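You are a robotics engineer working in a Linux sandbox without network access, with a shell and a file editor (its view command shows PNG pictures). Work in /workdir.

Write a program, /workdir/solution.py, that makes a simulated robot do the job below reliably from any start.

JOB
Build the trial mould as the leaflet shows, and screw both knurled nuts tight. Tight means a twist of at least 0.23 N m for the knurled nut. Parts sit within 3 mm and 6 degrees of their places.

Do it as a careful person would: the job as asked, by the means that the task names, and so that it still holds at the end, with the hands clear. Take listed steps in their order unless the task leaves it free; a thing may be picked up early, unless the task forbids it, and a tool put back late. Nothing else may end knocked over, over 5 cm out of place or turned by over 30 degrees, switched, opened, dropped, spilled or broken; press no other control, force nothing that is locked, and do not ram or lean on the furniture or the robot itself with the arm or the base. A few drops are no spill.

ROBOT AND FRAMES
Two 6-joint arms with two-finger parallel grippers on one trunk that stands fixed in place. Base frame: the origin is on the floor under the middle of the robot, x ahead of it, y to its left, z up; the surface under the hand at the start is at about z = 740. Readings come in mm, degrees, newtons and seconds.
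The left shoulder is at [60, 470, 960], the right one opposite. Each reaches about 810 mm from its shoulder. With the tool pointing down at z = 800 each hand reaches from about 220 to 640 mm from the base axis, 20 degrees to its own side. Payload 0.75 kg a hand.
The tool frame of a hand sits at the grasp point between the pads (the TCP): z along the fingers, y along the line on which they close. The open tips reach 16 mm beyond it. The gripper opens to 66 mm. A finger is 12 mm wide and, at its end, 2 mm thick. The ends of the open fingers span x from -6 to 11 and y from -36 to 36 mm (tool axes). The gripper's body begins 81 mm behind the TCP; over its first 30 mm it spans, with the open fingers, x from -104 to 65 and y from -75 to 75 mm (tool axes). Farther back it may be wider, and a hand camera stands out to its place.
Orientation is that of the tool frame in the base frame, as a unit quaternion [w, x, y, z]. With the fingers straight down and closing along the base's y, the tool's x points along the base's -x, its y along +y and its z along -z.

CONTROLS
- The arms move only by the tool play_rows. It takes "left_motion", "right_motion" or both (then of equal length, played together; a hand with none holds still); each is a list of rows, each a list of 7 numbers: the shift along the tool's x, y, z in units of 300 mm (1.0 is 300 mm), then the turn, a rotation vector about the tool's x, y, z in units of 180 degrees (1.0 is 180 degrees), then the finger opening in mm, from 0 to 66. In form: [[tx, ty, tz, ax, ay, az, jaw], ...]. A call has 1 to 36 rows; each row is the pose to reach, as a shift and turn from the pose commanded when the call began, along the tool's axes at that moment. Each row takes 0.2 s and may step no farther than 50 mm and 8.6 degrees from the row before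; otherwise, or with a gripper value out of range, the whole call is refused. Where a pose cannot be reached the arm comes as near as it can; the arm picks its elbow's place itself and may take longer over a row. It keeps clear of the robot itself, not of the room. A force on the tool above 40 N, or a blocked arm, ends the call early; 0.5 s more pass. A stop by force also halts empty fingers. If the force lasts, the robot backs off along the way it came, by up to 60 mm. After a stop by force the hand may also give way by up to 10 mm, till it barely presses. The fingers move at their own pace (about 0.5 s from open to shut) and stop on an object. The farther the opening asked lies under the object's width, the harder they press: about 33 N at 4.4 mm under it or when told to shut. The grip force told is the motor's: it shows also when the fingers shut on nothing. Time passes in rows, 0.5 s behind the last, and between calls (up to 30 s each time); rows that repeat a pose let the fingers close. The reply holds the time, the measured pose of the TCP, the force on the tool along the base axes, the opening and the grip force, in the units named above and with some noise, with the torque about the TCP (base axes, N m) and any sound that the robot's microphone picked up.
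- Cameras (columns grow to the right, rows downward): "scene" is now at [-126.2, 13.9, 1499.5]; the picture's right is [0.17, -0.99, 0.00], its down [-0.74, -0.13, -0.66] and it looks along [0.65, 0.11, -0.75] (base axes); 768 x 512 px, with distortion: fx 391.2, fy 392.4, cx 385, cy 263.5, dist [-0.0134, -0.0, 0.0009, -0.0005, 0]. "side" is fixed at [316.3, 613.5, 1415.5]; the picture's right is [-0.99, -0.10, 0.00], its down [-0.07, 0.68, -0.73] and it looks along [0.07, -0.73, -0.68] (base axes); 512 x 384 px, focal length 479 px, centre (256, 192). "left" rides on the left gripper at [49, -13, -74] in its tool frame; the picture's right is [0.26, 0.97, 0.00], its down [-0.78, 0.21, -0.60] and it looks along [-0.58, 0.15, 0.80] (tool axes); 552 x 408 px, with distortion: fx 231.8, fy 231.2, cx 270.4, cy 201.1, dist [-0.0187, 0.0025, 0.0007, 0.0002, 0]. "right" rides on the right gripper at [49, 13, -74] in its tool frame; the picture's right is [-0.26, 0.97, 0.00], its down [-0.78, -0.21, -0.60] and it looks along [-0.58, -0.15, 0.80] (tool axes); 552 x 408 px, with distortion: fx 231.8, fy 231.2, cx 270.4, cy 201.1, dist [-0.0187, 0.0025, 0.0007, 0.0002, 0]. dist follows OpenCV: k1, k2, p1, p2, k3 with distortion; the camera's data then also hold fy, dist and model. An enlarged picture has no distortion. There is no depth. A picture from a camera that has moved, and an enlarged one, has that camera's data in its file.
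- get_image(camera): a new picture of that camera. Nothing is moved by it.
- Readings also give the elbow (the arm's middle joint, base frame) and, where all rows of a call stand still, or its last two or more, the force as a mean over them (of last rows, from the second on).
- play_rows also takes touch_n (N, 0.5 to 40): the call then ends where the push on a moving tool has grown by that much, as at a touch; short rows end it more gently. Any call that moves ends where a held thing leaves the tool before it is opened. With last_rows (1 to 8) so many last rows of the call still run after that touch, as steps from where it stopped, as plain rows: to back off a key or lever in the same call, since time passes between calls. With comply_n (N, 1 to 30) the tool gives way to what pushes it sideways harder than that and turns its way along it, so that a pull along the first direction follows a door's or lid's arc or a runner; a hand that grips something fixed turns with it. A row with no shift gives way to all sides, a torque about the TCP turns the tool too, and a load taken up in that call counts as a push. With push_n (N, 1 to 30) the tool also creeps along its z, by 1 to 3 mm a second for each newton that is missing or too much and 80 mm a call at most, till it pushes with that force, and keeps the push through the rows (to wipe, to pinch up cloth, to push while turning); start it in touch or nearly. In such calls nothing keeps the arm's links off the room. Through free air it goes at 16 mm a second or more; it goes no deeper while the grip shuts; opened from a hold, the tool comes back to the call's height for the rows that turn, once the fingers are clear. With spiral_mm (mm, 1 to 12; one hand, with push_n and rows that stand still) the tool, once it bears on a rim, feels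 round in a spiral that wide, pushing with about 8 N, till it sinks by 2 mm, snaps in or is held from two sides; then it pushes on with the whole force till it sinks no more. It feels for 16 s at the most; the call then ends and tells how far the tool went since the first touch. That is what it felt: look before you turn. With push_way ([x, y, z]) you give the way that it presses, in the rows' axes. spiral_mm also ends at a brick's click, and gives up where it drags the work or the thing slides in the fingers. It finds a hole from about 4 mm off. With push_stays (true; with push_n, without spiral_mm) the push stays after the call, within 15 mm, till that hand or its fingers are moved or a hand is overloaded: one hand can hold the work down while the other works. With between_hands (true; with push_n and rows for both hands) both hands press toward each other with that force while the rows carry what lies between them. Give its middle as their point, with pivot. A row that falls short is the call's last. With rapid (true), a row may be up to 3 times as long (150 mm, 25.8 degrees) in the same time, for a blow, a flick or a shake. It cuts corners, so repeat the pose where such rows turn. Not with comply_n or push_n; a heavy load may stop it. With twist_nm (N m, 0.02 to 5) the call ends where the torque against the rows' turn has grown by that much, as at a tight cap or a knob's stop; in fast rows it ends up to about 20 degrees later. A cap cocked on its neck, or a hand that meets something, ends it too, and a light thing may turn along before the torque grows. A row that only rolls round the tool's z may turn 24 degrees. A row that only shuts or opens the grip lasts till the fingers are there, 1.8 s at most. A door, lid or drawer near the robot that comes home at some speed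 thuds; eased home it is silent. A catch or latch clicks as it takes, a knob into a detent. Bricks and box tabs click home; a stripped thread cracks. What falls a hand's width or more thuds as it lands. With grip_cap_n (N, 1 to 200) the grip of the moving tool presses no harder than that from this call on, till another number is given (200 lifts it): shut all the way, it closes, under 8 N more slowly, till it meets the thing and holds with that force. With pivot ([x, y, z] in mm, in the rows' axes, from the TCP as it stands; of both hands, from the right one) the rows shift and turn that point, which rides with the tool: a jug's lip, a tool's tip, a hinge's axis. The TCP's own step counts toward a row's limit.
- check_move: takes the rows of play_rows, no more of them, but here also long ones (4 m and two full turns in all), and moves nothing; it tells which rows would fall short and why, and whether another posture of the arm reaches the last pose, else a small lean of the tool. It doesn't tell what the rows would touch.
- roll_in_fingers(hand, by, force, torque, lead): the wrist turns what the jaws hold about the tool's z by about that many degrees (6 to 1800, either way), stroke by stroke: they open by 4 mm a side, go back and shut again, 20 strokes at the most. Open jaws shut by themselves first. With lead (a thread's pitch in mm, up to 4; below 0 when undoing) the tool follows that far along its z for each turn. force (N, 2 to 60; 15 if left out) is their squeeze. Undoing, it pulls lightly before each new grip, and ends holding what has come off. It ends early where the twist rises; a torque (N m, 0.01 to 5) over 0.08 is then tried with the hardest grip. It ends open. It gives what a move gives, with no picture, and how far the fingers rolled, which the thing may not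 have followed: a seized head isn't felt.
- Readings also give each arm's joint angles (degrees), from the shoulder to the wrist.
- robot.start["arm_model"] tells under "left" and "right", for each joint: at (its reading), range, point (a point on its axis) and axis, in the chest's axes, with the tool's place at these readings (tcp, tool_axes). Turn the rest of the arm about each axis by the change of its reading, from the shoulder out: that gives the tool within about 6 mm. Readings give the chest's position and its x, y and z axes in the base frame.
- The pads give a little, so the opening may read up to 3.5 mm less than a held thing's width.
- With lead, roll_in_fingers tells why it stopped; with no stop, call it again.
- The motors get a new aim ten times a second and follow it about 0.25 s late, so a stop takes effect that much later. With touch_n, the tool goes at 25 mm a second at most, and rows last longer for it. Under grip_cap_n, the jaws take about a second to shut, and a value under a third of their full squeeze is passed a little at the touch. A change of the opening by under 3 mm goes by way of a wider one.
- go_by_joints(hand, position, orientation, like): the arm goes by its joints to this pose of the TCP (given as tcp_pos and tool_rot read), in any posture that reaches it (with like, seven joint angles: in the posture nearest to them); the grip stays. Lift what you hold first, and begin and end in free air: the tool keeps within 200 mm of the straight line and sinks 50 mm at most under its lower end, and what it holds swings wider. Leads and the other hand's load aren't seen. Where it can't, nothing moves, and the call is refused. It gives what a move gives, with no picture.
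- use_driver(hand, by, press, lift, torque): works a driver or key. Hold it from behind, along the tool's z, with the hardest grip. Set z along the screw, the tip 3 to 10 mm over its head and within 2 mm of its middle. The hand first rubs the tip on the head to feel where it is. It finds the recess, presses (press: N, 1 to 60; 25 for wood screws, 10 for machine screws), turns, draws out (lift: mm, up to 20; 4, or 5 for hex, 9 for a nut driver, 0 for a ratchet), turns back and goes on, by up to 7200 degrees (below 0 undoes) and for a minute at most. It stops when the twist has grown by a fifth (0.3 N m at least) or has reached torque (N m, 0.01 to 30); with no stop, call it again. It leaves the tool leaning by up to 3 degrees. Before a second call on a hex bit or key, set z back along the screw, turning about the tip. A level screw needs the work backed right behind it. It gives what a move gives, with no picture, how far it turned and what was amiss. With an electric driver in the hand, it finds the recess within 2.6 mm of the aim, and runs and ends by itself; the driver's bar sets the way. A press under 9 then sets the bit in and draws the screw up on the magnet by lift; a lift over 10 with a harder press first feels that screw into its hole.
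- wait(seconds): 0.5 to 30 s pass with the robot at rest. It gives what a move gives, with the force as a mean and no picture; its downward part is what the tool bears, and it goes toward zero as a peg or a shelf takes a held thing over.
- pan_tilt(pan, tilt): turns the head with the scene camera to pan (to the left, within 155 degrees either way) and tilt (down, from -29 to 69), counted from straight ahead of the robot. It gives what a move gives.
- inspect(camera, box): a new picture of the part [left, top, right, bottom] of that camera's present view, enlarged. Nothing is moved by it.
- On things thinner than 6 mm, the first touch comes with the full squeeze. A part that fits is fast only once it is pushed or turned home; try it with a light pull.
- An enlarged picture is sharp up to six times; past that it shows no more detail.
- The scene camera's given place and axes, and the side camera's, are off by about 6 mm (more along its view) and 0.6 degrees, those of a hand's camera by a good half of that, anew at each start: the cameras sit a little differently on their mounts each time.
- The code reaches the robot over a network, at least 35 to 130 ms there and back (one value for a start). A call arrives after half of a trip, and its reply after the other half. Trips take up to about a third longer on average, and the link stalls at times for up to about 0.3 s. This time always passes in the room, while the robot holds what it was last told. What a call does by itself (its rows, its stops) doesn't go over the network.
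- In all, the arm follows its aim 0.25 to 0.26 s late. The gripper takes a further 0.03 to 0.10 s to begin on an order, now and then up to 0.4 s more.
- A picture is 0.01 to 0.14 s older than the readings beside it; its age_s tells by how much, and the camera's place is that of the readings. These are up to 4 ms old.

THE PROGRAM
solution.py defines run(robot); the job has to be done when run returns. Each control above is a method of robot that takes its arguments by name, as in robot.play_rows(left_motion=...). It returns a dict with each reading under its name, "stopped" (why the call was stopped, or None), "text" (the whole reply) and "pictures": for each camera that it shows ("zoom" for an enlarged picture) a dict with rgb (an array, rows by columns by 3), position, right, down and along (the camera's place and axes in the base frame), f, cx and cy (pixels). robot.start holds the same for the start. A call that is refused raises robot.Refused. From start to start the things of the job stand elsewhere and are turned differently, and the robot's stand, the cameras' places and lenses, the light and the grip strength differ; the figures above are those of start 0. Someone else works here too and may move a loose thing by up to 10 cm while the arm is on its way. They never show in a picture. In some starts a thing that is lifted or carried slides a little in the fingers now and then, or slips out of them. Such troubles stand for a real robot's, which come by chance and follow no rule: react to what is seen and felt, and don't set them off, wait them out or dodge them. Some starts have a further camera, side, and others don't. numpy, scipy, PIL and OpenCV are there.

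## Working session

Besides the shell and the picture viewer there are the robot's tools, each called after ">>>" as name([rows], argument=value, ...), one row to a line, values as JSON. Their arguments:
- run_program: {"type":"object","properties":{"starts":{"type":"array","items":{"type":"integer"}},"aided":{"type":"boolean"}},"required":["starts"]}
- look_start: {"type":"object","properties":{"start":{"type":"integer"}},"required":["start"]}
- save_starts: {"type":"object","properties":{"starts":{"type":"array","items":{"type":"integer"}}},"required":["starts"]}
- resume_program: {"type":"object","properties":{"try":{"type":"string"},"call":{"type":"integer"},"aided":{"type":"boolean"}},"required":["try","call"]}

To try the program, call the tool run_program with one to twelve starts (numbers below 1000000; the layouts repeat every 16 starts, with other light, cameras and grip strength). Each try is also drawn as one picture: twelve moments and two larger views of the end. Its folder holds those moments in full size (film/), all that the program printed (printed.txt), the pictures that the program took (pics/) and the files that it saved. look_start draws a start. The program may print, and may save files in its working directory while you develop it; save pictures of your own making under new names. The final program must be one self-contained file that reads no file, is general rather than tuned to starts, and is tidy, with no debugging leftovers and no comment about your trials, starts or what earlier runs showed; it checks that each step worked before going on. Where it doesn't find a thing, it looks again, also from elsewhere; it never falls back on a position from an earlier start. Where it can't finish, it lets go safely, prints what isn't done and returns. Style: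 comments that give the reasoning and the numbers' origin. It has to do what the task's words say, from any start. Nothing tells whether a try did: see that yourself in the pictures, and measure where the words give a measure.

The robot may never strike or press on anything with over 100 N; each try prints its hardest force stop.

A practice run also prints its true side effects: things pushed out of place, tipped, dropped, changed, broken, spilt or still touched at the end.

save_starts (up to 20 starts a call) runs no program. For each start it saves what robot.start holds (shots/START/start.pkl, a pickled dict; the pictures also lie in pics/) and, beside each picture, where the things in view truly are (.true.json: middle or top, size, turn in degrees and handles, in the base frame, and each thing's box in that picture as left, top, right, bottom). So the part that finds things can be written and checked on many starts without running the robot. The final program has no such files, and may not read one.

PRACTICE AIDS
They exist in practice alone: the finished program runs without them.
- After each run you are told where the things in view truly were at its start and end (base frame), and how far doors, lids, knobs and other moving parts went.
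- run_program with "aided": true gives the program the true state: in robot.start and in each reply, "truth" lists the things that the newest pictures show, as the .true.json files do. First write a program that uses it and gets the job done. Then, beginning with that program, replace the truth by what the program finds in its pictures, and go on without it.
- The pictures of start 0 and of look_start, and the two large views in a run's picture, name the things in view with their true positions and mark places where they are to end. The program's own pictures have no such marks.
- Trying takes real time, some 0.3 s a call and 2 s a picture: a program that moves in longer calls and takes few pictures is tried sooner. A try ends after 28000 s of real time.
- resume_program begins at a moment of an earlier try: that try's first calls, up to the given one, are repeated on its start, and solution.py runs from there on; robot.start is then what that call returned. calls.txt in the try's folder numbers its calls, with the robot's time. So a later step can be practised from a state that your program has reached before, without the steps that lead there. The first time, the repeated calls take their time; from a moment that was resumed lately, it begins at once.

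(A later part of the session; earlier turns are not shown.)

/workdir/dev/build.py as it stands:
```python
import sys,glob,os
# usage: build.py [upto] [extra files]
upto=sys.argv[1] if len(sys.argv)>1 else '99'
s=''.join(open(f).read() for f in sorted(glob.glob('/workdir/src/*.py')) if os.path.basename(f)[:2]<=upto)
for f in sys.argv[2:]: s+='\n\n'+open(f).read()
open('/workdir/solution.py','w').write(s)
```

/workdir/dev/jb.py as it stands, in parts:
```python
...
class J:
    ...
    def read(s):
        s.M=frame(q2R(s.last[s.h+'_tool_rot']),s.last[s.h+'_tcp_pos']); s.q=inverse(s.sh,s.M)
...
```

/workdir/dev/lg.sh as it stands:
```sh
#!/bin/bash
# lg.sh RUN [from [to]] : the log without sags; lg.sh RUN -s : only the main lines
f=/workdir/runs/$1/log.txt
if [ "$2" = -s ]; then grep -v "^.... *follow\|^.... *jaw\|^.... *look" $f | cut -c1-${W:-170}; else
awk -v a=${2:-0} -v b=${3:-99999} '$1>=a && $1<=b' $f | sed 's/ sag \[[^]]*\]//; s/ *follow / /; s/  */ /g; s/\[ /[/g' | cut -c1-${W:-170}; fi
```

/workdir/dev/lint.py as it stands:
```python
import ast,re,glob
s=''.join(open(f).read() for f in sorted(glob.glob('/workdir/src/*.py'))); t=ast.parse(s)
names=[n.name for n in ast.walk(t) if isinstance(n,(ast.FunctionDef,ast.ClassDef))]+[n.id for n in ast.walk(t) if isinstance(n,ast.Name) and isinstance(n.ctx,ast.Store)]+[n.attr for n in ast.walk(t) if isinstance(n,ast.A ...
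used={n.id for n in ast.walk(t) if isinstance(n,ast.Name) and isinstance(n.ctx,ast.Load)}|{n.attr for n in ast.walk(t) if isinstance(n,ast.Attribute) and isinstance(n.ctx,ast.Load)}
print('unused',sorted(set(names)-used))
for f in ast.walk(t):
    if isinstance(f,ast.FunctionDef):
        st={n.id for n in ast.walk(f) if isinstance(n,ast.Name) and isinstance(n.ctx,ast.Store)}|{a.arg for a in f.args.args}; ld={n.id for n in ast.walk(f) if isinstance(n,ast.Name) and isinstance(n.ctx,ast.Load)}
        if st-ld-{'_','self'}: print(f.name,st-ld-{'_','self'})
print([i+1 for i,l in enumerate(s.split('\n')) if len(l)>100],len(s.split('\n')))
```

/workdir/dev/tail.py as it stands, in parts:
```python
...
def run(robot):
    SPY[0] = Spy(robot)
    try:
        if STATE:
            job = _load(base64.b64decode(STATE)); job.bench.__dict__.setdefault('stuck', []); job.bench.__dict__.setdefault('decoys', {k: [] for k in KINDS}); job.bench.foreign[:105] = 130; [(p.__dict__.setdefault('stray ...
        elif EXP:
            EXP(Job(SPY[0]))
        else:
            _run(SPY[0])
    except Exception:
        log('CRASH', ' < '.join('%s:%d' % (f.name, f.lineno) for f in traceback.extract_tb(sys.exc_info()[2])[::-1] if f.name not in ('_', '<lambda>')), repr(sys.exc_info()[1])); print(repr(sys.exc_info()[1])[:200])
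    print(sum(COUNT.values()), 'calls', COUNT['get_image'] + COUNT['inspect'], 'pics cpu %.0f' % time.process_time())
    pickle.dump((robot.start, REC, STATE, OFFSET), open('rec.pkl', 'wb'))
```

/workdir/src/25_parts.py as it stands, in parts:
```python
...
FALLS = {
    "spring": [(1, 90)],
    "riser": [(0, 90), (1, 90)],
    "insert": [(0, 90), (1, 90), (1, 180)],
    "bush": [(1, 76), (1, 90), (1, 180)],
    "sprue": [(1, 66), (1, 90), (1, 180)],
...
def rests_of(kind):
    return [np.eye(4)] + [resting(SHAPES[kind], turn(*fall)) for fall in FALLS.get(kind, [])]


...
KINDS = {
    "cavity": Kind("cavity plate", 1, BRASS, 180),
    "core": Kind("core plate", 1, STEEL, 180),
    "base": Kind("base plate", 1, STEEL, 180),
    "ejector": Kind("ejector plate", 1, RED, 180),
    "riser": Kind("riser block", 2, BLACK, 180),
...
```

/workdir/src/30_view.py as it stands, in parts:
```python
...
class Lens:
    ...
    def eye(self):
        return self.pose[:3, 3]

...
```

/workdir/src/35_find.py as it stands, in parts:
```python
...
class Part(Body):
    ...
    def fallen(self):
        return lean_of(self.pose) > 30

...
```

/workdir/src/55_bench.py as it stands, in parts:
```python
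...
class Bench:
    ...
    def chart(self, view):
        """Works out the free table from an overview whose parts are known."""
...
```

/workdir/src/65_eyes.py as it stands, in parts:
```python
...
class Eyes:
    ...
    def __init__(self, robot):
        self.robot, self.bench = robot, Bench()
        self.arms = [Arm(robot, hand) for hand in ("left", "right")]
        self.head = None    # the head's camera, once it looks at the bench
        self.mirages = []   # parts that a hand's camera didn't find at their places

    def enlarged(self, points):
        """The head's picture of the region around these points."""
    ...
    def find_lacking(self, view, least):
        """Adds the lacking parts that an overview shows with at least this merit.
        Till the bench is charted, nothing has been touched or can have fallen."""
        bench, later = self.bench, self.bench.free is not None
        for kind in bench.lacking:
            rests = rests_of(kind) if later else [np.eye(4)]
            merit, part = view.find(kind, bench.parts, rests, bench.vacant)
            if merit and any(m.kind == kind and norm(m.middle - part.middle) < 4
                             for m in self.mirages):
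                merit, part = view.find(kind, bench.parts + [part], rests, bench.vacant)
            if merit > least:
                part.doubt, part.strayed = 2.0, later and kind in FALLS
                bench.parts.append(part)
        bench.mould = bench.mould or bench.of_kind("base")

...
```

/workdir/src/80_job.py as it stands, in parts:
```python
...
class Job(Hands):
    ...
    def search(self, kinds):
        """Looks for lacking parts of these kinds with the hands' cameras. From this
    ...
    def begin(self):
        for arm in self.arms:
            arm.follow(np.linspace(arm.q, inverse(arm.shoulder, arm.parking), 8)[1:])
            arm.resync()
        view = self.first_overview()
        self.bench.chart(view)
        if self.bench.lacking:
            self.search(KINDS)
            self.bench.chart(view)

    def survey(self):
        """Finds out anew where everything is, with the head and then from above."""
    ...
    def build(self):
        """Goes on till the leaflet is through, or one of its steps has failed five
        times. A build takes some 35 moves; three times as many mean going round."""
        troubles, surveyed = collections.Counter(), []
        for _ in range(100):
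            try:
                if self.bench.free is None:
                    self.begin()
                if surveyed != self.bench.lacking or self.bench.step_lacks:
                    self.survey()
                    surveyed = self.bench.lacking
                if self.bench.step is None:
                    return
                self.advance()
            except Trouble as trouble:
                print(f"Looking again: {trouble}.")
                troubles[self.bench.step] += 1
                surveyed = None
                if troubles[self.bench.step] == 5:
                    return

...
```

```bash
cd /workdir; python - <<'E'
import sys; sys.path.insert(0,'dev'); from ed import *
sub(Y,"""        Till the bench is charted, nothing has been touched or can have fallen.\"\"\"
        bench, later = self.bench, self.bench.free is not None
        for kind in bench.lacking:
            rests = rests_of(kind) if later else [np.eye(4)]
""","""        Till the work has begun, none can have fallen.\"\"\"
        bench = self.bench
        for kind in bench.lacking:
            rests = rests_of(kind) if self.begun else [np.eye(4)]
""")
sub(Y,"2.0, later and kind in FALLS","2.0, self.begun and kind in FALLS")
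sub(Y,"""didn't find at their places
""","""didn't find at their places
        self.begun = False
""")
sub(J,"""            self.search(KINDS)
            self.bench.chart(view)
""","""            self.search(KINDS)
            self.bench.chart(view)
        self.begun = True
""")
sub(J,"if self.bench.free is None:","if not self.begun:")
sub(T,"job.bench.__dict__.setdefault('stuck', []);","job.begun = True; job.bench.__dict__.setdefault('stuck', []);")
E
W=200 dev/lg.sh 035_start15 395 500 | grep -v " r [0-9]\| l [0-9]\|jaw" | cut -c1-150 | awk 'NR<14 || (NR%4==0 && NR<62) || NR>=62' | head -50; python dev/stats.py 035 | head -40
```

```text
 396 PECK off [0.7 2. -0.2 0. -0. 0.1]
 397 STIR 5 at 85.7 moved [-0.3 0.5 0.4 -0.3 -0.2 -0.9]
 399 PECK off [-0.3 2.2 -0.2 0. -0.1 -0.1]
 400 STIR 5 at 85.7 moved [-0.4 0.6 0.4 -0.3 -0.4 -1. ]
 402 PECK off [0.3 1.2 -0.1 0. -0.2 -0.1]
 403 STIR 5 at 85.8 moved [-0.2 0.5 0.3 -0.4 -0.3 -1.1]
 405 PECK off [0.3 2.4 -0.1 0.1 -0.3 0.1]
 406 STIR 5 at 85.8 moved [0.1 0.7 0.3 -0.1 -0.1 -1.1]
 408 PECK off [-0.4 1.5 -0.2 0.1 0.2 -0.1]
 409 STIR 5 at 85.7 moved [-0.3 0.4 0.5 -0.2 -0.1 -0.5]
 411 look l innov [0.1 -0.1 -0.2 -0.1 0. -0. ] grip [0.5 -0.1 -0.5 0.3 0.9 -0. ] held 0.81/106 BA66/211 bu68/27 nu33/13 RI81/40 CO65/47 CA78/195
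 412 PECK off [0.9 1.7 0.2 -0.1 -0.1 -0. ]
 413 STIR 5 at 86.0 moved [0. 0.4 0.5 -0.2 -0.1 -0.6]
 418 PECK off [0.1 0.8 0.2 -0.3 -0.2 -0.2]
 424 PECK off [-0.7 2.1 -0.1 0.1 0.1 -0.1]
 430 look l innov [-0.1 -0. 0.1 -0. -0. 0. ] grip [0.3 -0.1 -0.3 0.3 0.7 -0. ] held 0.82/107 BA68/202 bu70/25 RI82/42 CO65/49 CA80/199
 435 STIR 5 at 86.1 moved [-0.3 0.4 0.5 -0.3 -0.1 -0.9]
 441 STIR 5 at 86.0 moved [-0.3 0.5 0.4 -0.3 -0.3 -1. ]
 447 STIR 5 at 86.0 moved [-0.2 0.6 0.7 -0.4 -0.2 -0.6]
 453 PECK off [1.3 1. 0.2 0. -0.1 0.1]
 459 PECK off [-0.5 0.3 0.1 0. -0. -0.1]
 465 PECK off [-1.2 2.7 0.2 -0. 0.3 -0.1]
 469 look l innov [-0.1 -0.5 -0.1 -0.1 -0.1 0. ] grip [-2.1 0. 1.2 0. -4.3 0. ] held 0.61/105 sp74/98
 485 FIT left bush
 497 sunk bush from [0.6 -0.5 46.6] short 0.0 [0.8 -0. -0.5 -0.6 -1. -0.8]
ejector  share 0.74..0.76 dz -0.4 0.3 0.9 | sunk -1.1..1.3 | held 0.78 0.82 | stirs [0, 0, 0, 0, 0] 5
spring   share 0.70..0.78 dz 0.6 1.8 2.9 | sunk -0.6..0.6 | held 0.60 0.71 | stirs [0, 0, 0, 0, 0, 0, 0, 0, 0, 0] 10
riser    share 0.69..0.79 dz -0.6 -0.1 0.4 | sunk -0.2..1.0 | held 0.67 0.79 | stirs [1, 1, 1, 1, 0, 0, 0, 0, 0, 0] 10
core     share 0.81..0.85 dz 0.1 0.4 1.1 | sunk -0.1..1.7 | held 0.18 0.87 | stirs [1, 1, 0, 0, 0] 5
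insert   share 0.77..0.82 dz -0.1 0.4 1.4 | sunk -0.8..1.3 | held 0.63 0.78 | stirs [1, 0, 0, 0, 0, 0, 0, 0, 0, 0] 10
cavity   share 0.82..0.88 dz -0.1 0.3 0.6 | sunk 0.2..1.3 | held 0.81 0.90 | stirs [2, 2, 1, 0, 0] 5
bush     share 0.55..0.74 dz -1.9 0.8 2.1 | sunk -0.8..0.9 | held 0.61 0.74 | stirs [1, 1, 1, 1, 0, 0, 0, 0, 0, 0] 10
sprue    share 0.62..0.71 dz -2.1 1.0 2.3 | sunk -0.2..1.2 | held 0.63 0.69 | stirs [0, 0, 0, 0, 0] 5
ring     share 0.66..0.72 dz 0.2 0.8 1.0 | sunk -0.1..1.2 | held 0.60 0.71 | stirs [0, 0, 0, 0, 0] 5
nut      share 0.51..0.62 dz -0.3 0.3 1.0 | sunk -0.9..1.2 | held 0.62 0.66 | stirs [2, 0, 0, 0, 0, 0, 0, 0, 0] 9
('035_start13', '75', 'nut', [-3.2, 0.4, 0.4, 0.0, -19.2, 0.1], 0.69)
('035_start13', '533', 'nut', [0.8, -0.0, -0.5, -0.0, 4.9, 0.0], 0.71)
('035_start14', '73', 'ejector', [-0.5, 0.0, 4.8, 0.1, -0.1, -0.1], 0.78)
('035_start14', '386', 'bush', [2.1, -0.0, -0.5, -0.1, 5.0, 0.0], 0.72)
('035_start15', '221', 'riser', [-0.6, -0.1, 3.1, 0.3, 0.7, -0.3], 0.84)
('035_start15', '296', 'insert', [1.4, -0.4, 3.4, 0.3, -0.7, 0.0], 0.63)
('035_start15', '469', 'bush', [-2.1, 0.0, 1.2, 0.0, -4.3, 0.0], 0.61)
('035_start15', '644', 'nut', [0.9, 0.1, 0.5, 0.0, 4.2, -0.0], 0.75)
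('035_start17', '224', 'riser', [0.2, 0.0, 4.0, 0.0, 0.3, -0.3], 0.71)
('035_start17', '391', 'bush', [-0.1, -0.1, 3.0, -0.1, -0.6, 0.0], 0.73)
('035_start26', '255', 'core', [0.6, 0.0, 4.9, -0.1, 0.8, 0.0], 0.86)
```

```bash
cd /workdir; W=190 dev/lg.sh 035_start15 366 396 | cut -c1-170; cat dev/tr.py; python dev/tr.py 035_start15 bush 384 392
```

```text
 366 r 2 to [364. 30. 786.] miss [1.3 -1.3 -0.3 -0.1 -0.2 0. ] F [-4.5 -9.2 1.4] w 22.8
 367 r 2 to [364. 30. 778.] miss [-0.1 -0.4 -1. -0.3 0. -0. ] F [0.9 0.7 1.1] w 22.8
 368 r 2 to [364. 30. 774.] miss [-0.1 -0.6 0.8 -0. 0.1 0. ] F [-2.9 -5.3 3.9] w 22.8
 369 jaw 32.8 -> 32.8 0.0 moved [0. 0. 0. -0.1 -0.1 0.1]
 370 r 4 to [365. 29. 801.] miss [0.4 -0.6 -2.6 -0.4 0.1 -0.4] F [0.3 0.8 -3.9] w 32.8
 370 PICK left bush tilt 0 at [372.4 15.3 774. ]
 371 r 21 to [254. -510. 1063.] miss [-0.7 -0.7 4.5 -0.8 -1. -0.3] F [4.6 0.6 1.7] w 32.8
 372 l 20 to [359. 17. 797.] miss [-3.3 0.2 -3.1 0.2 0.3 -0.2] F [-0.2 0.1 1.6] w 33.9
 373 look l innov [0.1 0.1 0.2 -0.1 -0.2 -0. ] grip ri85/99 bl87/195 bu70/111 sp62/35 nu70/27
 374 l 6 to [360. 18. 785.] miss [-1.6 0.4 -2. 0.4 0. -0.2] F [0.7 -0.9 2.1] w 33.9
 375 l 6 to [361. 18. 785.] miss [-0.5 0.9 -2.3 0.1 0.2 -0.1] F [1.6 -0.9 2.4] w 33.9
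 376 l 6 to [361. 19. 785.] miss [-0.2 1.9 -2.8 0.4 0.4 0. ] F [-1.9 2.9 1.4] w 33.9
 377 l 6 to [363. 16. 788.] miss [1.2 -0.6 0.4 -0.2 -0.3 0.1] F [0.3 -0.3 2.6] w 33.9
 378 l 4 to [363. 16. 776.] miss [-0.1 -0.9 0.6 -0.2 -0.1 -0. ] F [-0.3 -0.9 2.5] w 33.9
 379 jaw 12 -> 22.9 32.7 moved [-0.7 1.1 -0.6 0.2 0.4 -0. ]
 380 l 5 to [362. 17. 800.] miss [-0. -0.2 -0.3 0.2 0. 0. ] F [1.2 -0.1 -3. ] w 22.9
 380 FIT left bush
 381 l 18 to [534. 360. 901.] miss [2.2 2.4 1.9 -0.1 -0.1 0.3] F [1.5 0.4 1.9] w 22.9
 382 look l innov [-0.2 -0. 0.1 0.2 0.1 -0. ] grip [-0.6 0.1 0.3 0.1 1.4 0. ] held 0.78/100 BA76/206 bu68/28 RI83/27 CO78/54 CA80/174
 383 l 6 to [530. 357. 891.] miss [-1.1 -2. 1.4 -0.1 -0.2 0. ] F [0.4 0. 2.2] w 22.9
 384 l 6 to [532. 359. 890.] miss [0.5 0.1 0. -0.1 -0. 0. ] F [1.2 0. 1.7] w 22.9
 385 look l innov [-0. 0.1 0. -0. 0. -0.1] grip [-0.2 0.1 0.5 -0. 0.2 0. ] held 0.80/100 BA74/204 bu68/27 RI85/29 CO79/58 CA85/181
 386 l 4 to [532. 359. 880.] miss [-0.3 -0. -0.6 0.1 0.3 -0. ] F [-0.8 -0.5 2.7] w 22.9
 387 l 4 to [531. 360. 871.] miss [-0.5 0.6 0.1 0.1 -0.1 -0. ] F [0.2 -0.4 1.7] w 22.9
 388 l 4 to [532. 359. 862.] miss [0.6 -0.4 0.3 -0. 0. -0. ] F [0. -0.3 3. ] w 22.9
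 389 l 4 to [532. 359. 860.] miss [0.5 0.2 6.5 -0.1 -0.1 -0. ] F [-2.7 0.8 11.6] w 22.9
 390 l 10 to [532. 360. 860.] miss [-0.1 -4.8 4.4 -0.2 0.1 -0.9] F [5.5 -3. 1.4] w 22.9
 390 STIR 5 at 84.8 moved [-0.1 0.3 0.4 -0.2 0.1 -0.9]
 391 l 4 to [533. 360. 860.] miss [0.3 -0.1 8.4 -0.2 -0. -0.1] F [-4. 0.6 14.1] w 22.9
 392 look l innov [-0. -0. 0.4 -0. 0. 0. ] grip [2.1 -0.2 -1. 0.1 3.6 -0. ] held 0.82/105 BA75/205 bu74/29 nu29/18 RI83/37 CO68/46 CA80/193
 393 l 7 to [532. 361. 860.] miss [0.1 2.1 4.8 -0.1 0.2 -0.3] F [-2.8 2.6 10.6] w 22.9
 393 PECK off [0.1 2. -0.1 -0.1 0.2 -0.3]
 394 l 10 to [532. 362. 860.] miss [-0.3 -4.6 4.5 -0.3 -0.4 -1.1] F [5.6 -3.9 1.2] w 22.9
 394 STIR 5 at 85.8 moved [-0.3 0.5 0.5 -0.3 -0.4 -1. ]
 395 l 4 to [532. 362. 860.] miss [0.2 -0.1 8.4 -0.2 -0.1 -0. ] F [-6.9 1. 15.8] w 22.9
 396 l 7 to [532. 361. 860.] miss [0.7 2.1 4.8 0. -0. 0. ] F [-0.2 1.6 13.3] w 22.9
 396 PECK off [0.7 2. -0.2 0. -0. 0.1]
# tr.py RUN name from to : truth of a named thing over calls (only where it changes)
import sys,pickle
st,rec,_,off=pickle.load(open('/workdir/runs/%s/rec.pkl'%sys.argv[1],'rb')); last=None
for i,(n,k,r) in enumerate(rec,off+1):
    if int(sys.argv[3])<=i<=int(sys.argv[4]) and isinstance(r,dict) and 'truth' in r:
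        t=[(t['name'][:7],[int(x) for x in t['centre']],int(t['yaw']),t.get('tilt')) for t in r['truth'] if any(a in t['name'] for a in sys.argv[2].split(','))]
        if t!=last and t: print(i,' '.join('%s%s y%d t%s'%x for x in t))
        last=t or last
384 guide b[627, -138, 753] y52 t0 guide b[531, 365, 868] y-27 t1 sprue b[320, -24, 755] y109 t0
386 guide b[627, -138, 753] y52 t0 guide b[531, 365, 858] y-27 t1 sprue b[320, -24, 755] y109 t0
387 guide b[627, -138, 753] y52 t0 guide b[531, 365, 850] y-27 t1 sprue b[320, -24, 755] y109 t0
388 guide b[627, -138, 753] y52 t0 guide b[531, 365, 841] y-27 t1 sprue b[320, -24, 755] y109 t0
389 guide b[627, -138, 753] y52 t0 guide b[531, 365, 839] y-27 t1 sprue b[320, -24, 755] y109 t0
390 guide b[627, -138, 753] y52 t0 guide b[531, 365, 839] y-28 t2 sprue b[320, -24, 755] y109 t0
```

```bash
cd /workdir && python dev/lint.py; python dev/build.py; wc -l solution.py; python -c "import ast;ast.parse(open('solution.py').read())"; ls runs | tail -5
```

```text
unused ['_', '__len__', 'run']
[] 2324
2323 solution.py
035_start13
035_start14
035_start15
035_start17
035_start26
```

```bash
cd /workdir && cat src/80_job.py
```

```text
# --------------------------------------------------------------------------
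# The job
# --------------------------------------------------------------------------

class Job(Hands):
    """Decides what goes where, and in which order.

    The base stands where neither arm can hold its tool upright, which fitting
    and screwing need. So one arm, the builder, first pulls the base towards
    itself, and parts beyond its reach are brought to it as they are needed.
    """

    builder = reach = None      # the arm, and how near to it the far pillar is to come
    fitting = False             # whether a part is on its way to the mould

    def set_aside(self, part, keep_out, far_cost=1.5, pinned=()):
        """Sets a part down outside keep_out, or else moves one thing that
        hinders that. far_cost is for a place beyond the builder's reach."""
        keep_out = keep_out | footprint(self.bench.mould, 10)
        planner = Planner(self.bench, part, pinned)
        arms = sorted(self.arms, key=lambda arm: arm is not self.builder)
        shift = (planner.shift(arms, keep_out, far_cost)
                 or Planner(self.bench, part, pinned, cramped=True).shift(arms, keep_out, far_cost))
        if shift is None and part.kind in ("core", "cavity"):
            # Too far to be gripped: pulled till a tilt of 24 degrees will do.
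            arm = min(self.arms, key=lambda arm: arm.distance(part.place))
            tow = planner.tow(arm, [(0, 0)], min(UPRIGHT_REACH + 35, arm.distance(part.place) - 20))
            if tow:
                return self.tow_or_make_way(part, tow, pinned)
        if shift is None or shift.in_way and len(pinned) > 3:
            if part in self.bench.stuck:
                if part.strayed:
                    self.forget(part)
                raise Trouble(f"there is no way to move the {part.name}")
            return self.bench.stuck.append(part)
        if shift.in_way:
            keep_out = keep_out | footprint([part, Body(part.shape, shift.pose)], 16)
            return self.set_aside(shift.in_way[0], keep_out, pinned=(*pinned, part))
        part.set_aside += bool(pinned)
        return self.carry(part, shift)

    def tow_or_make_way(self, part, tow, pinned=()):
        if not tow.in_way:
            return self.tow(part, tow)
        way = footprint([Body(part.shape, pose) for pose in [part.pose] + tow.poses], 12)
        return self.set_aside(max(tow.in_way, key=lambda p: p.shape.radius), way,
                              pinned=(*pinned, part))

    def can_grip(self, part, mould):
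        planner = Planner(self.bench, part, mould=mould)
        holds = (planner.hold(arm, GRIPS[part.kind], tilt) for tilt in TILTS for arm in self.arms)
        return any(hold and hold.cost < 4 + bother(hold.in_way) for hold in holds)

    def base_tow(self, arm, reach):
        """A way to pull the base, with the parts that the mould would then shut
        in counted as in the way. Those that can't be had at all cost much."""
        tow = Planner(self.bench, self.bench.mould[0]).tow(arm, PILLARS, reach)
        if tow is None:
            return None
        finished = Body(FINISHED, tow.poses[-1])
        shut_in = [p for p in self.bench.loose
                   if norm(p.place - finished.place) < 220 and p not in tow.in_way
                   and not self.can_grip(p, [finished]) and self.can_grip(p, [])]
        early = [p for p in shut_in if self.can_grip(p, self.bench.mould)]
        beyond = sum(arm.distance(p.place) > UPRIGHT_REACH for p in self.bench.loose)
        return tow._replace(in_way=tow.in_way + early, cost=tow.cost + beyond + bother(early)
                            + 30 * (len(shut_in) - len(early)))

    def base_in_reach(self):
        """Whether the builder reaches both pillars; if not, takes a step to that end."""
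        base = self.bench.mould[0]
        pillars = apply(base.pose, PILLARS)
        if self.builder and self.builder.distance(pillars).max() < self.reach + 14:
            self.bench.finished = Body(FINISHED, base.pose)
            return True
        ways = [(self.builder, self.reach)] if self.builder else itertools.product(
            self.arms, UPRIGHT_REACH - np.array([6, 30, 55]))
        tows = [(tow, reach) for arm, reach in ways for tow in [self.base_tow(arm, reach)] if tow]
        if not tows:
            raise Trouble("there is no way to pull the base within reach")
        tow, self.reach = min(tows, key=lambda pair: pair[0].cost)
        self.builder, self.bench.finished = tow.arm, Body(FINISHED, tow.poses[-1])
        self.tow_or_make_way(base, tow)
        return False

    def fitting_hold(self, part):
        """The builder's hold for fitting a part; if it has none, takes a step to that end."""
        hold = Planner(self.bench, part).hold(self.builder, GRIPS[part.kind][:1])
        if part.fallen or hold is None or hold.cost - bother(hold.in_way) > 2.9:
            self.set_aside(part, footprint([]), far_cost=12)
        elif hold.in_way:
            self.set_aside(hold.in_way[0], footprint([part], 20), pinned=(part,))
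        else:
            return hold
        return None

    def advance(self):
        """Makes one move towards the leaflet's next step."""
        if self.bench.step_lacks:
            raise Trouble(f"not to be found: {', '.join(self.bench.lacking)}")
        if not self.base_in_reach():
            return
        arm, step = self.builder, self.bench.step
        part = min((p for p in self.bench.loose if p.kind == step.kind),
                   key=lambda p: (p.on_table, p in self.bench.stuck, arm.distance(p.place)))
        if part.kind == "nut" and norm(part.place - self.bench.seat(step)[:3, 3]) < 10:
            # It may have taken its thread, so it mustn't be lifted.
            self.fitting = True
            self.look_at_seat()
            self.screw(arm, step)
            self.withdraw(arm, part)
        elif hold := self.fitting_hold(part):
            self.pick(arm, part, hold)
            self.fitting = True
            self.fit(arm, step)
        self.fitting = False

    def look_at_seat(self, yaw=0):
        seat = self.bench.seat(self.bench.step)
        self.builder.jaw = 38.0
        self.inspect_from(self.builder, tool_at(np.r_[seat[:2, 3], TABLE + PILLAR_TOP + 18],
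                                                wrap(yaw_of(seat), 180) + yaw, 0))

    def clear_hands(self):
        """Puts back what a hand still holds, lets go, and parks both arms."""
        for arm in self.arms:
            if arm.held and arm.squeezes and arm.width > arm.jaw + 4:
                self.set_down(arm, arm.taken_from)
            elif arm.held:
                self.bench.parts.remove(arm.held)
            arm.take_load(0)
            if arm.held or arm.squeezes:
                self.let_go(arm)
        for arm in sorted(self.arms, key=lambda arm: -arm.read[0, 3]):
            self.park(arm)

    def search(self, kinds):
        """Looks for lacking parts of these kinds with the hands' cameras. From this
        height they show a pixel to the millimetre, and these stations cover the
        bench between them."""
        stations = (300, 90, -50), (400, 170, 0), (280, 170, 0), (480, 200, 0)
        for (x, y, yaw), arm in itertools.product(stations, self.arms):
            if set(kinds) & set(self.bench.lacking):
                arm.jaw = 66.0
                self.inspect_from(arm, tool_at(np.array([x, y * arm.side, TABLE + 150]),
                                               yaw * arm.side, 0))
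                view = Overview(arm.picture, arm.view.pose, gripper(arm.tool, 66)[:2])
                self.find_lacking(view, self.SURE)

    def begin(self):
        for arm in self.arms:
            arm.follow(np.linspace(arm.q, inverse(arm.shoulder, arm.parking), 8)[1:])
            arm.resync()
        view = self.first_overview()
        self.bench.chart(view)
        if self.bench.lacking:
            self.search(KINDS)
            self.bench.chart(view)
        self.begun = True

    def survey(self):
        """Finds out anew where everything is, with the head and then from above."""
        bench = self.bench
        self.clear_hands()
        view = self.overview()
        self.check_parts(view)
        self.find_lacking(view, self.SURE)
        for yaw in (0, 40, -40):
            if self.fitting and bench.step and bench.step.kind in bench.lacking:
                self.look_at_seat(yaw)
                self.fitting = not self.check_seat(self.builder, self.SEATED)
        self.find_lacking(view, self.FOUND)
        if bench.step_lacks:
            self.search([bench.step.kind if bench.mould else "base"])
        if bench.step_lacks:
            self.mirages.clear()

    def build(self):
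        """Goes on till the leaflet is through, or one of its steps has failed five
        times. A build takes some 35 moves; three times as many mean going round."""
        troubles, surveyed = collections.Counter(), []
        for _ in range(100):
            try:
                if not self.begun:
                    self.begin()
                if surveyed != self.bench.lacking or self.bench.step_lacks:
                    self.survey()
                    surveyed = self.bench.lacking
                if self.bench.step is None:
                    return
                self.advance()
            except Trouble as trouble:
                print(f"Looking again: {trouble}.")
                troubles[self.bench.step] += 1
                surveyed = None
                if troubles[self.bench.step] == 5:
                    return

    def finish(self):
        for _ in range(3):
            try:
                self.clear_hands()
                break
            except Trouble as trouble:
                print(f"While clearing the hands: {trouble}.")
        left = [KINDS[step.kind].name for step in STEPS[max(0, len(self.bench.mould) - 1):]]
        print(f"Not fitted: {', '.join(left)}." if left else "The mould is built, its nuts tight.")


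def run(robot):
    job = Job(robot)
    try:
        job.build()
    except Exception as error:      # whatever it was, the hands still have to let go safely
        print(f"Stopped by {error!r}.")
    job.finish()
```

>>> run_program(starts=[110,111,112,113,114,115])

```text
start 110: the program ran to its end; ended at 1312 s after 722 calls; force stops 0; side effects: none; picture: runs/036_start110/film.png
truly, at the start (base frame, mm): mould base plate middle [533.0, -90.0, 796.0], turned -86.0 degrees; ejector plate middle [375.0, 142.0, 770.0], turned -152.0 degrees; core plate middle [493.0, 90.0, 749.0], turned -91.0 degrees; cavity plate middle [586.0, 106.0, 750.0], turned -76.0 degrees; riser block middle [390.0, 66.0, 756.0], turned 74.0 degrees; return spring middle [306.0, -302.0, 750.0], turned 24.0 degrees; copper insert middle [333.0, -6.0, 750.0], turned -83.0 degrees; guide bush middle [598.0, -265.0, 753.0], turned -141.0 degrees; riser block middle [353.0, -92.0, 756.0], turned -161.0 degrees; return spring middle [465.0, -327.0, 750.0], turned 169.0 degrees; copper insert middle [377.0, -281.0, 750.0], turned 180.0 degrees; guide bush middle [364.0, -212.0, 753.0], turned 18.0 degrees; sprue bush middle [430.0, -251.0, 755.0], turned 114.0 degrees; locating ring middle [434.0, -37.0, 745.0], turned -149.0 degrees; knurled nut middle [380.0, -157.0, 748.0], turned 156.0 degrees; knurled nut middle [614.0, -135.0, 748.0], turned -23.0 degrees
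truly, at the end (base frame, mm): mould base plate middle [498.0, -223.0, 796.0], turned -107.0 degrees; ejector plate middle [498.0, -223.0, 786.0], turned 73.0 degrees; core plate middle [499.0, -223.0, 797.0], turned -107.0 degrees; cavity plate middle [498.0, -223.0, 816.0], turned -107.0 degrees; riser block middle [484.0, -271.0, 772.0], turned -107.0 degrees; return spring middle [483.0, -219.0, 778.0], turned 68.0 degrees; copper insert middle [492.0, -243.0, 806.0], turned -107.0 degrees; guide bush middle [483.0, -271.0, 823.0], turned -139.0 degrees; riser block middle [513.0, -176.0, 772.0], turned -107.0 degrees; return spring middle [513.0, -228.0, 778.0], turned -140.0 degrees; copper insert middle [505.0, -203.0, 806.0], turned -107.0 degrees; guide bush middle [513.0, -176.0, 823.0], turned 126.0 degrees; sprue bush middle [499.0, -224.0, 825.0], turned 144.0 degrees; locating ring middle [499.0, -224.0, 831.0], turned 154.0 degrees; knurled nut middle [484.0, -271.0, 844.0], turned 159.0 degrees; knurled nut middle [513.0, -176.0, 844.0], turned 63.0 degrees
The mould is built, its nuts tight.

start 111: the program ran to its end; ended at 790 s after 454 calls; force stops 0; side effects: tm insert0 on the floor; picture: runs/036_start111/film.png
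truly, at the start (base frame, mm): mould base plate middle [561.0, 146.0, 796.0], turned -89.0 degrees; ejector plate middle [374.0, 222.0, 770.0], turned 5.0 degrees; core plate middle [452.0, 356.0, 749.0], turned 3.0 degrees; cavity plate middle [580.0, 315.0, 750.0], turned -88.0 degrees; riser block middle [460.0, 209.0, 756.0], turned 169.0 degrees; return spring middle [328.0, -150.0, 750.0], turned -75.0 degrees; copper insert middle [355.0, 318.0, 750.0], turned -85.0 degrees; guide bush middle [627.0, -138.0, 753.0], turned 52.0 degrees; riser block middle [377.0, 146.0, 756.0], turned -1.0 degrees; return spring middle [500.0, -25.0, 750.0], turned 46.0 degrees; copper insert middle [561.0, -160.0, 750.0], turned -111.0 degrees; guide bush middle [370.0, -24.0, 753.0], turned -4.0 degrees; sprue bush middle [320.0, -24.0, 755.0], turned 109.0 degrees; locating ring middle [445.0, -53.0, 745.0], turned -6.0 degrees; knurled nut middle [556.0, -36.0, 748.0], turned 119.0 degrees; knurled nut middle [544.0, -108.0, 748.0], turned 92.0 degrees
truly, at the end (base frame, mm): mould base plate middle [537.0, 266.0, 796.0], turned -85.0 degrees; ejector plate middle [538.0, 266.0, 786.0], turned -85.0 degrees; core plate middle [538.0, 266.0, 797.0], turned -85.0 degrees; cavity plate middle [537.0, 266.0, 816.0], turned 95.0 degrees; riser block middle [541.0, 217.0, 772.0], turned 95.0 degrees; return spring middle [554.0, 268.0, 778.0], turned -30.0 degrees; copper insert middle [330.0, 311.0, 10.0], turned 152.0 degrees; guide bush middle [661.0, -168.0, 753.0], turned 36.0 degrees; riser block middle [533.0, 316.0, 772.0], turned -85.0 degrees; return spring middle [522.0, 265.0, 778.0], turned 92.0 degrees; copper insert middle [540.0, 245.0, 806.0], turned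 -85.0 degrees; guide bush middle [533.0, 316.0, 823.0], turned -29.0 degrees; sprue bush middle [320.0, -24.0, 755.0], turned 109.0 degrees; locating ring middle [445.0, -53.0, 745.0], turned -6.0 degrees; knurled nut middle [556.0, -36.0, 748.0], turned 119.0 degrees; knurled nut middle [544.0, -108.0, 748.0], turned 92.0 degrees
Looking again: not where it was: insert.
Looking again: the left arm stopped in row 12 (left hand): the held thing left the tool; the commanded pose is now the measured one.
Looking again: the right arm stopped in row 1 (right hand): the held thing left the tool; the commanded pose is now the measured one.
Looking again: there is no way to move the guide bush.
Looking again: there is no way to move the guide bush.
Looking again: not to be found: bush.
Looking again: there is no way to move the guide bush.
Not fitted: guide bush, sprue bush, locating ring, knurled nut, knurled nut.

start 112: the program ran to its end; ended at 938 s after 519 calls; force stops 0; side effects: none; picture: runs/036_start112/film.png
truly, at the start (base frame, mm): mould base plate middle [492.0, -22.0, 796.0], turned -83.0 degrees; ejector plate middle [336.0, -62.0, 770.0], turned -94.0 degrees; core plate middle [432.0, 164.0, 749.0], turned -100.0 degrees; cavity plate middle [526.0, 196.0, 750.0], turned 91.0 degrees; riser block middle [296.0, 122.0, 756.0], turned -120.0 degrees; return spring middle [455.0, -141.0, 750.0], turned -136.0 degrees; copper insert middle [291.0, -178.0, 750.0], turned -56.0 degrees; guide bush middle [511.0, -315.0, 753.0], turned -64.0 degrees; riser block middle [285.0, 49.0, 756.0], turned 113.0 degrees; return spring middle [388.0, 7.0, 750.0], turned -142.0 degrees; copper insert middle [368.0, -142.0, 750.0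], turned -51.0 degrees; guide bush middle [445.0, -219.0, 753.0], turned 61.0 degrees; sprue bush middle [513.0, -168.0, 755.0], turned -57.0 degrees; locating ring middle [348.0, -275.0, 745.0], turned -61.0 degrees; knurled nut middle [269.0, -41.0, 748.0], turned 1.0 degrees; knurled nut middle [498.0, -255.0, 748.0], turned 140.0 degrees
truly, at the end (base frame, mm): mould base plate middle [449.0, -153.0, 796.0], turned -109.0 degrees; ejector plate middle [449.0, -153.0, 786.0], turned 71.0 degrees; core plate middle [449.0, -153.0, 797.0], turned 71.0 degrees; cavity plate middle [449.0, -153.0, 816.0], turned -109.0 degrees; riser block middle [433.0, -200.0, 772.0], turned -109.0 degrees; return spring middle [433.0, -148.0, 778.0], turned -107.0 degrees; copper insert middle [456.0, -132.0, 806.0], turned 71.0 degrees; guide bush middle [465.0, -106.0, 823.0], turned -13.0 degrees; riser block middle [465.0, -106.0, 772.0], turned 71.0 degrees; return spring middle [464.0, -158.0, 778.0], turned 158.0 degrees; copper insert middle [443.0, -172.0, 806.0], turned -109.0 degrees; guide bush middle [387.0, -351.0, 751.0], turned -82.0 degrees; sprue bush middle [464.0, -304.0, 755.0], turned -57.0 degrees; locating ring middle [348.0, -275.0, 745.0], turned -61.0 degrees; knurled nut middle [269.0, -41.0, 748.0], turned 1.0 degrees; knurled nut middle [498.0, -255.0, 748.0], turned 140.0 degrees
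Looking again: the right arm stopped in row 1 (right hand): the held thing left the tool; the commanded pose is now the measured one.
Looking again: not where it was: riser.
Looking again: there is no way to move the guide bush.
Looking again: not to be found: bush.
Looking again: there is no way to move the guide bush.
Looking again: not to be found: bush.
Looking again: there is no way to move the guide bush.
Not fitted: guide bush, sprue bush, locating ring, knurled nut, knurled nut.

start 113: the program ran to its end; ended at 1325 s after 726 calls; force stops 0; side effects: none; picture: runs/036_start113/film.png
truly, at the start (base frame, mm): mould base plate middle [510.0, 38.0, 796.0], turned -72.0 degrees; ejector plate middle [324.0, 302.0, 770.0], turned 130.0 degrees; core plate middle [427.0, 258.0, 749.0], turned -98.0 degrees; cavity plate middle [533.0, 228.0, 750.0], turned -77.0 degrees; riser block middle [335.0, 182.0, 756.0], turned -68.0 degrees; return spring middle [292.0, -154.0, 750.0], turned -139.0 degrees; copper insert middle [395.0, -85.0, 750.0], turned -109.0 degrees; guide bush middle [599.0, -210.0, 753.0], turned 84.0 degrees; riser block middle [332.0, -217.0, 756.0], turned 30.0 degrees; return spring middle [388.0, 94.0, 750.0], turned 145.0 degrees; copper insert middle [484.0, -192.0, 750.0], turned -46.0 degrees; guide bush middle [281.0, 73.0, 753.0], turned 140.0 degrees; sprue bush middle [345.0, 63.0, 755.0], turned -110.0 degrees; locating ring middle [294.0, -57.0, 745.0], turned 23.0 degrees; knurled nut middle [463.0, -91.0, 748.0], turned -7.0 degrees; knurled nut middle [336.0, 9.0, 748.0], turned 16.0 degrees
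truly, at the end (base frame, mm): mould base plate middle [444.0, 168.0, 796.0], turned -68.0 degrees; ejector plate middle [444.0, 167.0, 786.0], turned 112.0 degrees; core plate middle [443.0, 168.0, 797.0], turned -68.0 degrees; cavity plate middle [443.0, 168.0, 816.0], turned -69.0 degrees; riser block middle [425.0, 214.0, 772.0], turned -68.0 degrees; return spring middle [458.0, 173.0, 778.0], turned 154.0 degrees; copper insert middle [435.0, 187.0, 806.0], turned 112.0 degrees; guide bush middle [462.0, 121.0, 823.0], turned -174.0 degrees; riser block middle [463.0, 121.0, 772.0], turned -68.0 degrees; return spring middle [429.0, 161.0, 778.0], turned 177.0 degrees; copper insert middle [451.0, 148.0, 806.0], turned -68.0 degrees; guide bush middle [425.0, 214.0, 823.0], turned 126.0 degrees; sprue bush middle [443.0, 167.0, 825.0], turned -128.0 degrees; locating ring middle [443.0, 167.0, 831.0], turned 43.0 degrees; knurled nut middle [463.0, 121.0, 844.0], turned -19.0 degrees; knurled nut middle [425.0, 214.0, 844.0], turned -19.0 degrees
The mould is built, its nuts tight.

start 114: the program ran to its end; ended at 1532 s after 843 calls; force stops 0; side effects: none; picture: runs/036_start114/film.png
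truly, at the start (base frame, mm): mould base plate middle [540.0, -25.0, 796.0], turned -90.0 degrees; ejector plate middle [332.0, 214.0, 770.0], turned 178.0 degrees; core plate middle [487.0, 160.0, 749.0], turned -97.0 degrees; cavity plate middle [592.0, 153.0, 750.0], turned -82.0 degrees; riser block middle [571.0, -184.0, 756.0], turned -122.0 degrees; return spring middle [332.0, 79.0, 750.0], turned 50.0 degrees; copper insert middle [358.0, -287.0, 750.0], turned 72.0 degrees; guide bush middle [617.0, -97.0, 753.0], turned -94.0 degrees; riser block middle [401.0, 46.0, 756.0], turned 154.0 degrees; return spring middle [429.0, -230.0, 750.0], turned -132.0 degrees; copper insert middle [622.0, -281.0, 750.0], turned 40.0 degrees; guide bush middle [375.0, -73.0, 753.0], turned 26.0 degrees; sprue bush middle [459.0, 64.0, 755.0], turned -3.0 degrees; locating ring middle [400.0, -136.0, 745.0], turned 17.0 degrees; knurled nut middle [562.0, -265.0, 748.0], turned -149.0 degrees; knurled nut middle [339.0, -228.0, 748.0], turned -51.0 degrees
truly, at the end (base frame, mm): mould base plate middle [457.0, -218.0, 796.0], turned -105.0 degrees; ejector plate middle [458.0, -218.0, 786.0], turned -105.0 degrees; core plate middle [458.0, -218.0, 797.0], turned -104.0 degrees; cavity plate middle [458.0, -219.0, 816.0], turned -104.0 degrees; riser block middle [470.0, -170.0, 772.0], turned -104.0 degrees; return spring middle [473.0, -222.0, 778.0], turned 4.0 degrees; copper insert middle [463.0, -198.0, 806.0], turned 76.0 degrees; guide bush middle [445.0, -267.0, 823.0], turned -4.0 degrees; riser block middle [445.0, -267.0, 772.0], turned -105.0 degrees; return spring middle [441.0, -214.0, 778.0], turned -107.0 degrees; copper insert middle [453.0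, -239.0, 806.0], turned 76.0 degrees; guide bush middle [470.0, -170.0, 823.0], turned 128.0 degrees; sprue bush middle [458.0, -219.0, 825.0], turned 16.0 degrees; locating ring middle [458.0, -219.0, 831.0], turned -23.0 degrees; knurled nut middle [445.0, -267.0, 844.0], turned -134.0 degrees; knurled nut middle [470.0, -170.0, 844.0], turned -47.0 degrees
Looking again: the right arm stopped in row 3 (right hand): the held thing left the tool; the commanded pose is now the measured one.
Looking again: the right arm stopped in row 1 (right hand): the held thing left the tool; the commanded pose is now the measured one.
The mould is built, its nuts tight.

start 115: the program ran to its end; ended at 1646 s after 923 calls; force stops 0; side effects: none; picture: runs/036_start115/film.png
truly, at the start (base frame, mm): mould base plate middle [528.0, -23.0, 796.0], turned -92.0 degrees; ejector plate middle [360.0, 188.0, 770.0], turned 62.0 degrees; core plate middle [485.0, 167.0, 749.0], turned 97.0 degrees; cavity plate middle [591.0, 155.0, 750.0], turned -91.0 degrees; riser block middle [383.0, 92.0, 756.0], turned -36.0 degrees; return spring middle [574.0, -205.0, 750.0], turned -173.0 degrees; copper insert middle [328.0, 21.0, 750.0], turned 152.0 degrees; guide bush middle [383.0, -274.0, 753.0], turned 15.0 degrees; riser block middle [328.0, -105.0, 756.0], turned 0.0 degrees; return spring middle [512.0, -180.0, 750.0], turned -173.0 degrees; copper insert middle [472.0, -229.0, 750.0], turned -139.0 degrees; guide bush middle [381.0, 32.0, 753.0], turned -91.0 degrees; sprue bush middle [612.0, -90.0, 755.0], turned 122.0 degrees; locating ring middle [357.0, -195.0, 745.0], turned 113.0 degrees; knurled nut middle [436.0, -298.0, 748.0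], turned 134.0 degrees; knurled nut middle [568.0, -153.0, 748.0], turned -99.0 degrees
truly, at the end (base frame, mm): mould base plate middle [472.0, -197.0, 796.0], turned -107.0 degrees; ejector plate middle [472.0, -197.0, 786.0], turned 73.0 degrees; core plate middle [472.0, -197.0, 797.0], turned 73.0 degrees; cavity plate middle [472.0, -197.0, 816.0], turned -107.0 degrees; riser block middle [458.0, -245.0, 772.0], turned 73.0 degrees; return spring middle [487.0, -202.0, 778.0], turned -133.0 degrees; copper insert middle [466.0, -217.0, 806.0], turned -107.0 degrees; guide bush middle [487.0, -150.0, 823.0], turned -73.0 degrees; riser block middle [487.0, -150.0, 772.0], turned 73.0 degrees; return spring middle [457.0, -192.0, 778.0], turned -91.0 degrees; copper insert middle [478.0, -177.0, 806.0], turned -107.0 degrees; guide bush middle [457.0, -245.0, 823.0], turned -94.0 degrees; sprue bush middle [472.0, -197.0, 825.0], turned -144.0 degrees; locating ring middle [473.0, -198.0, 831.0], turned 63.0 degrees; knurled nut middle [457.0, -245.0, 844.0], turned 151.0 degrees; knurled nut middle [487.0, -149.0, 844.0], turned -107.0 degrees
Looking again: the right arm stopped in row 8 (right hand): the held thing left the tool; the commanded pose is now the measured one.
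Looking again: the right arm stopped in row 1 (right hand): the held thing left the tool; the commanded pose is now the measured one.
Looking again: the left arm stopped in row 1 (left hand): the held thing left the tool; the commanded pose is now the measured one.
Looking again: the fingers shut to 23 mm on the knurled nut.
Looking again: the fingers shut to 15 mm on the knurled nut.
Looking again: the fingers shut to 15 mm on the knurled nut.
Looking again: not where it was: nut.
The mould is built, its nuts tight.
```

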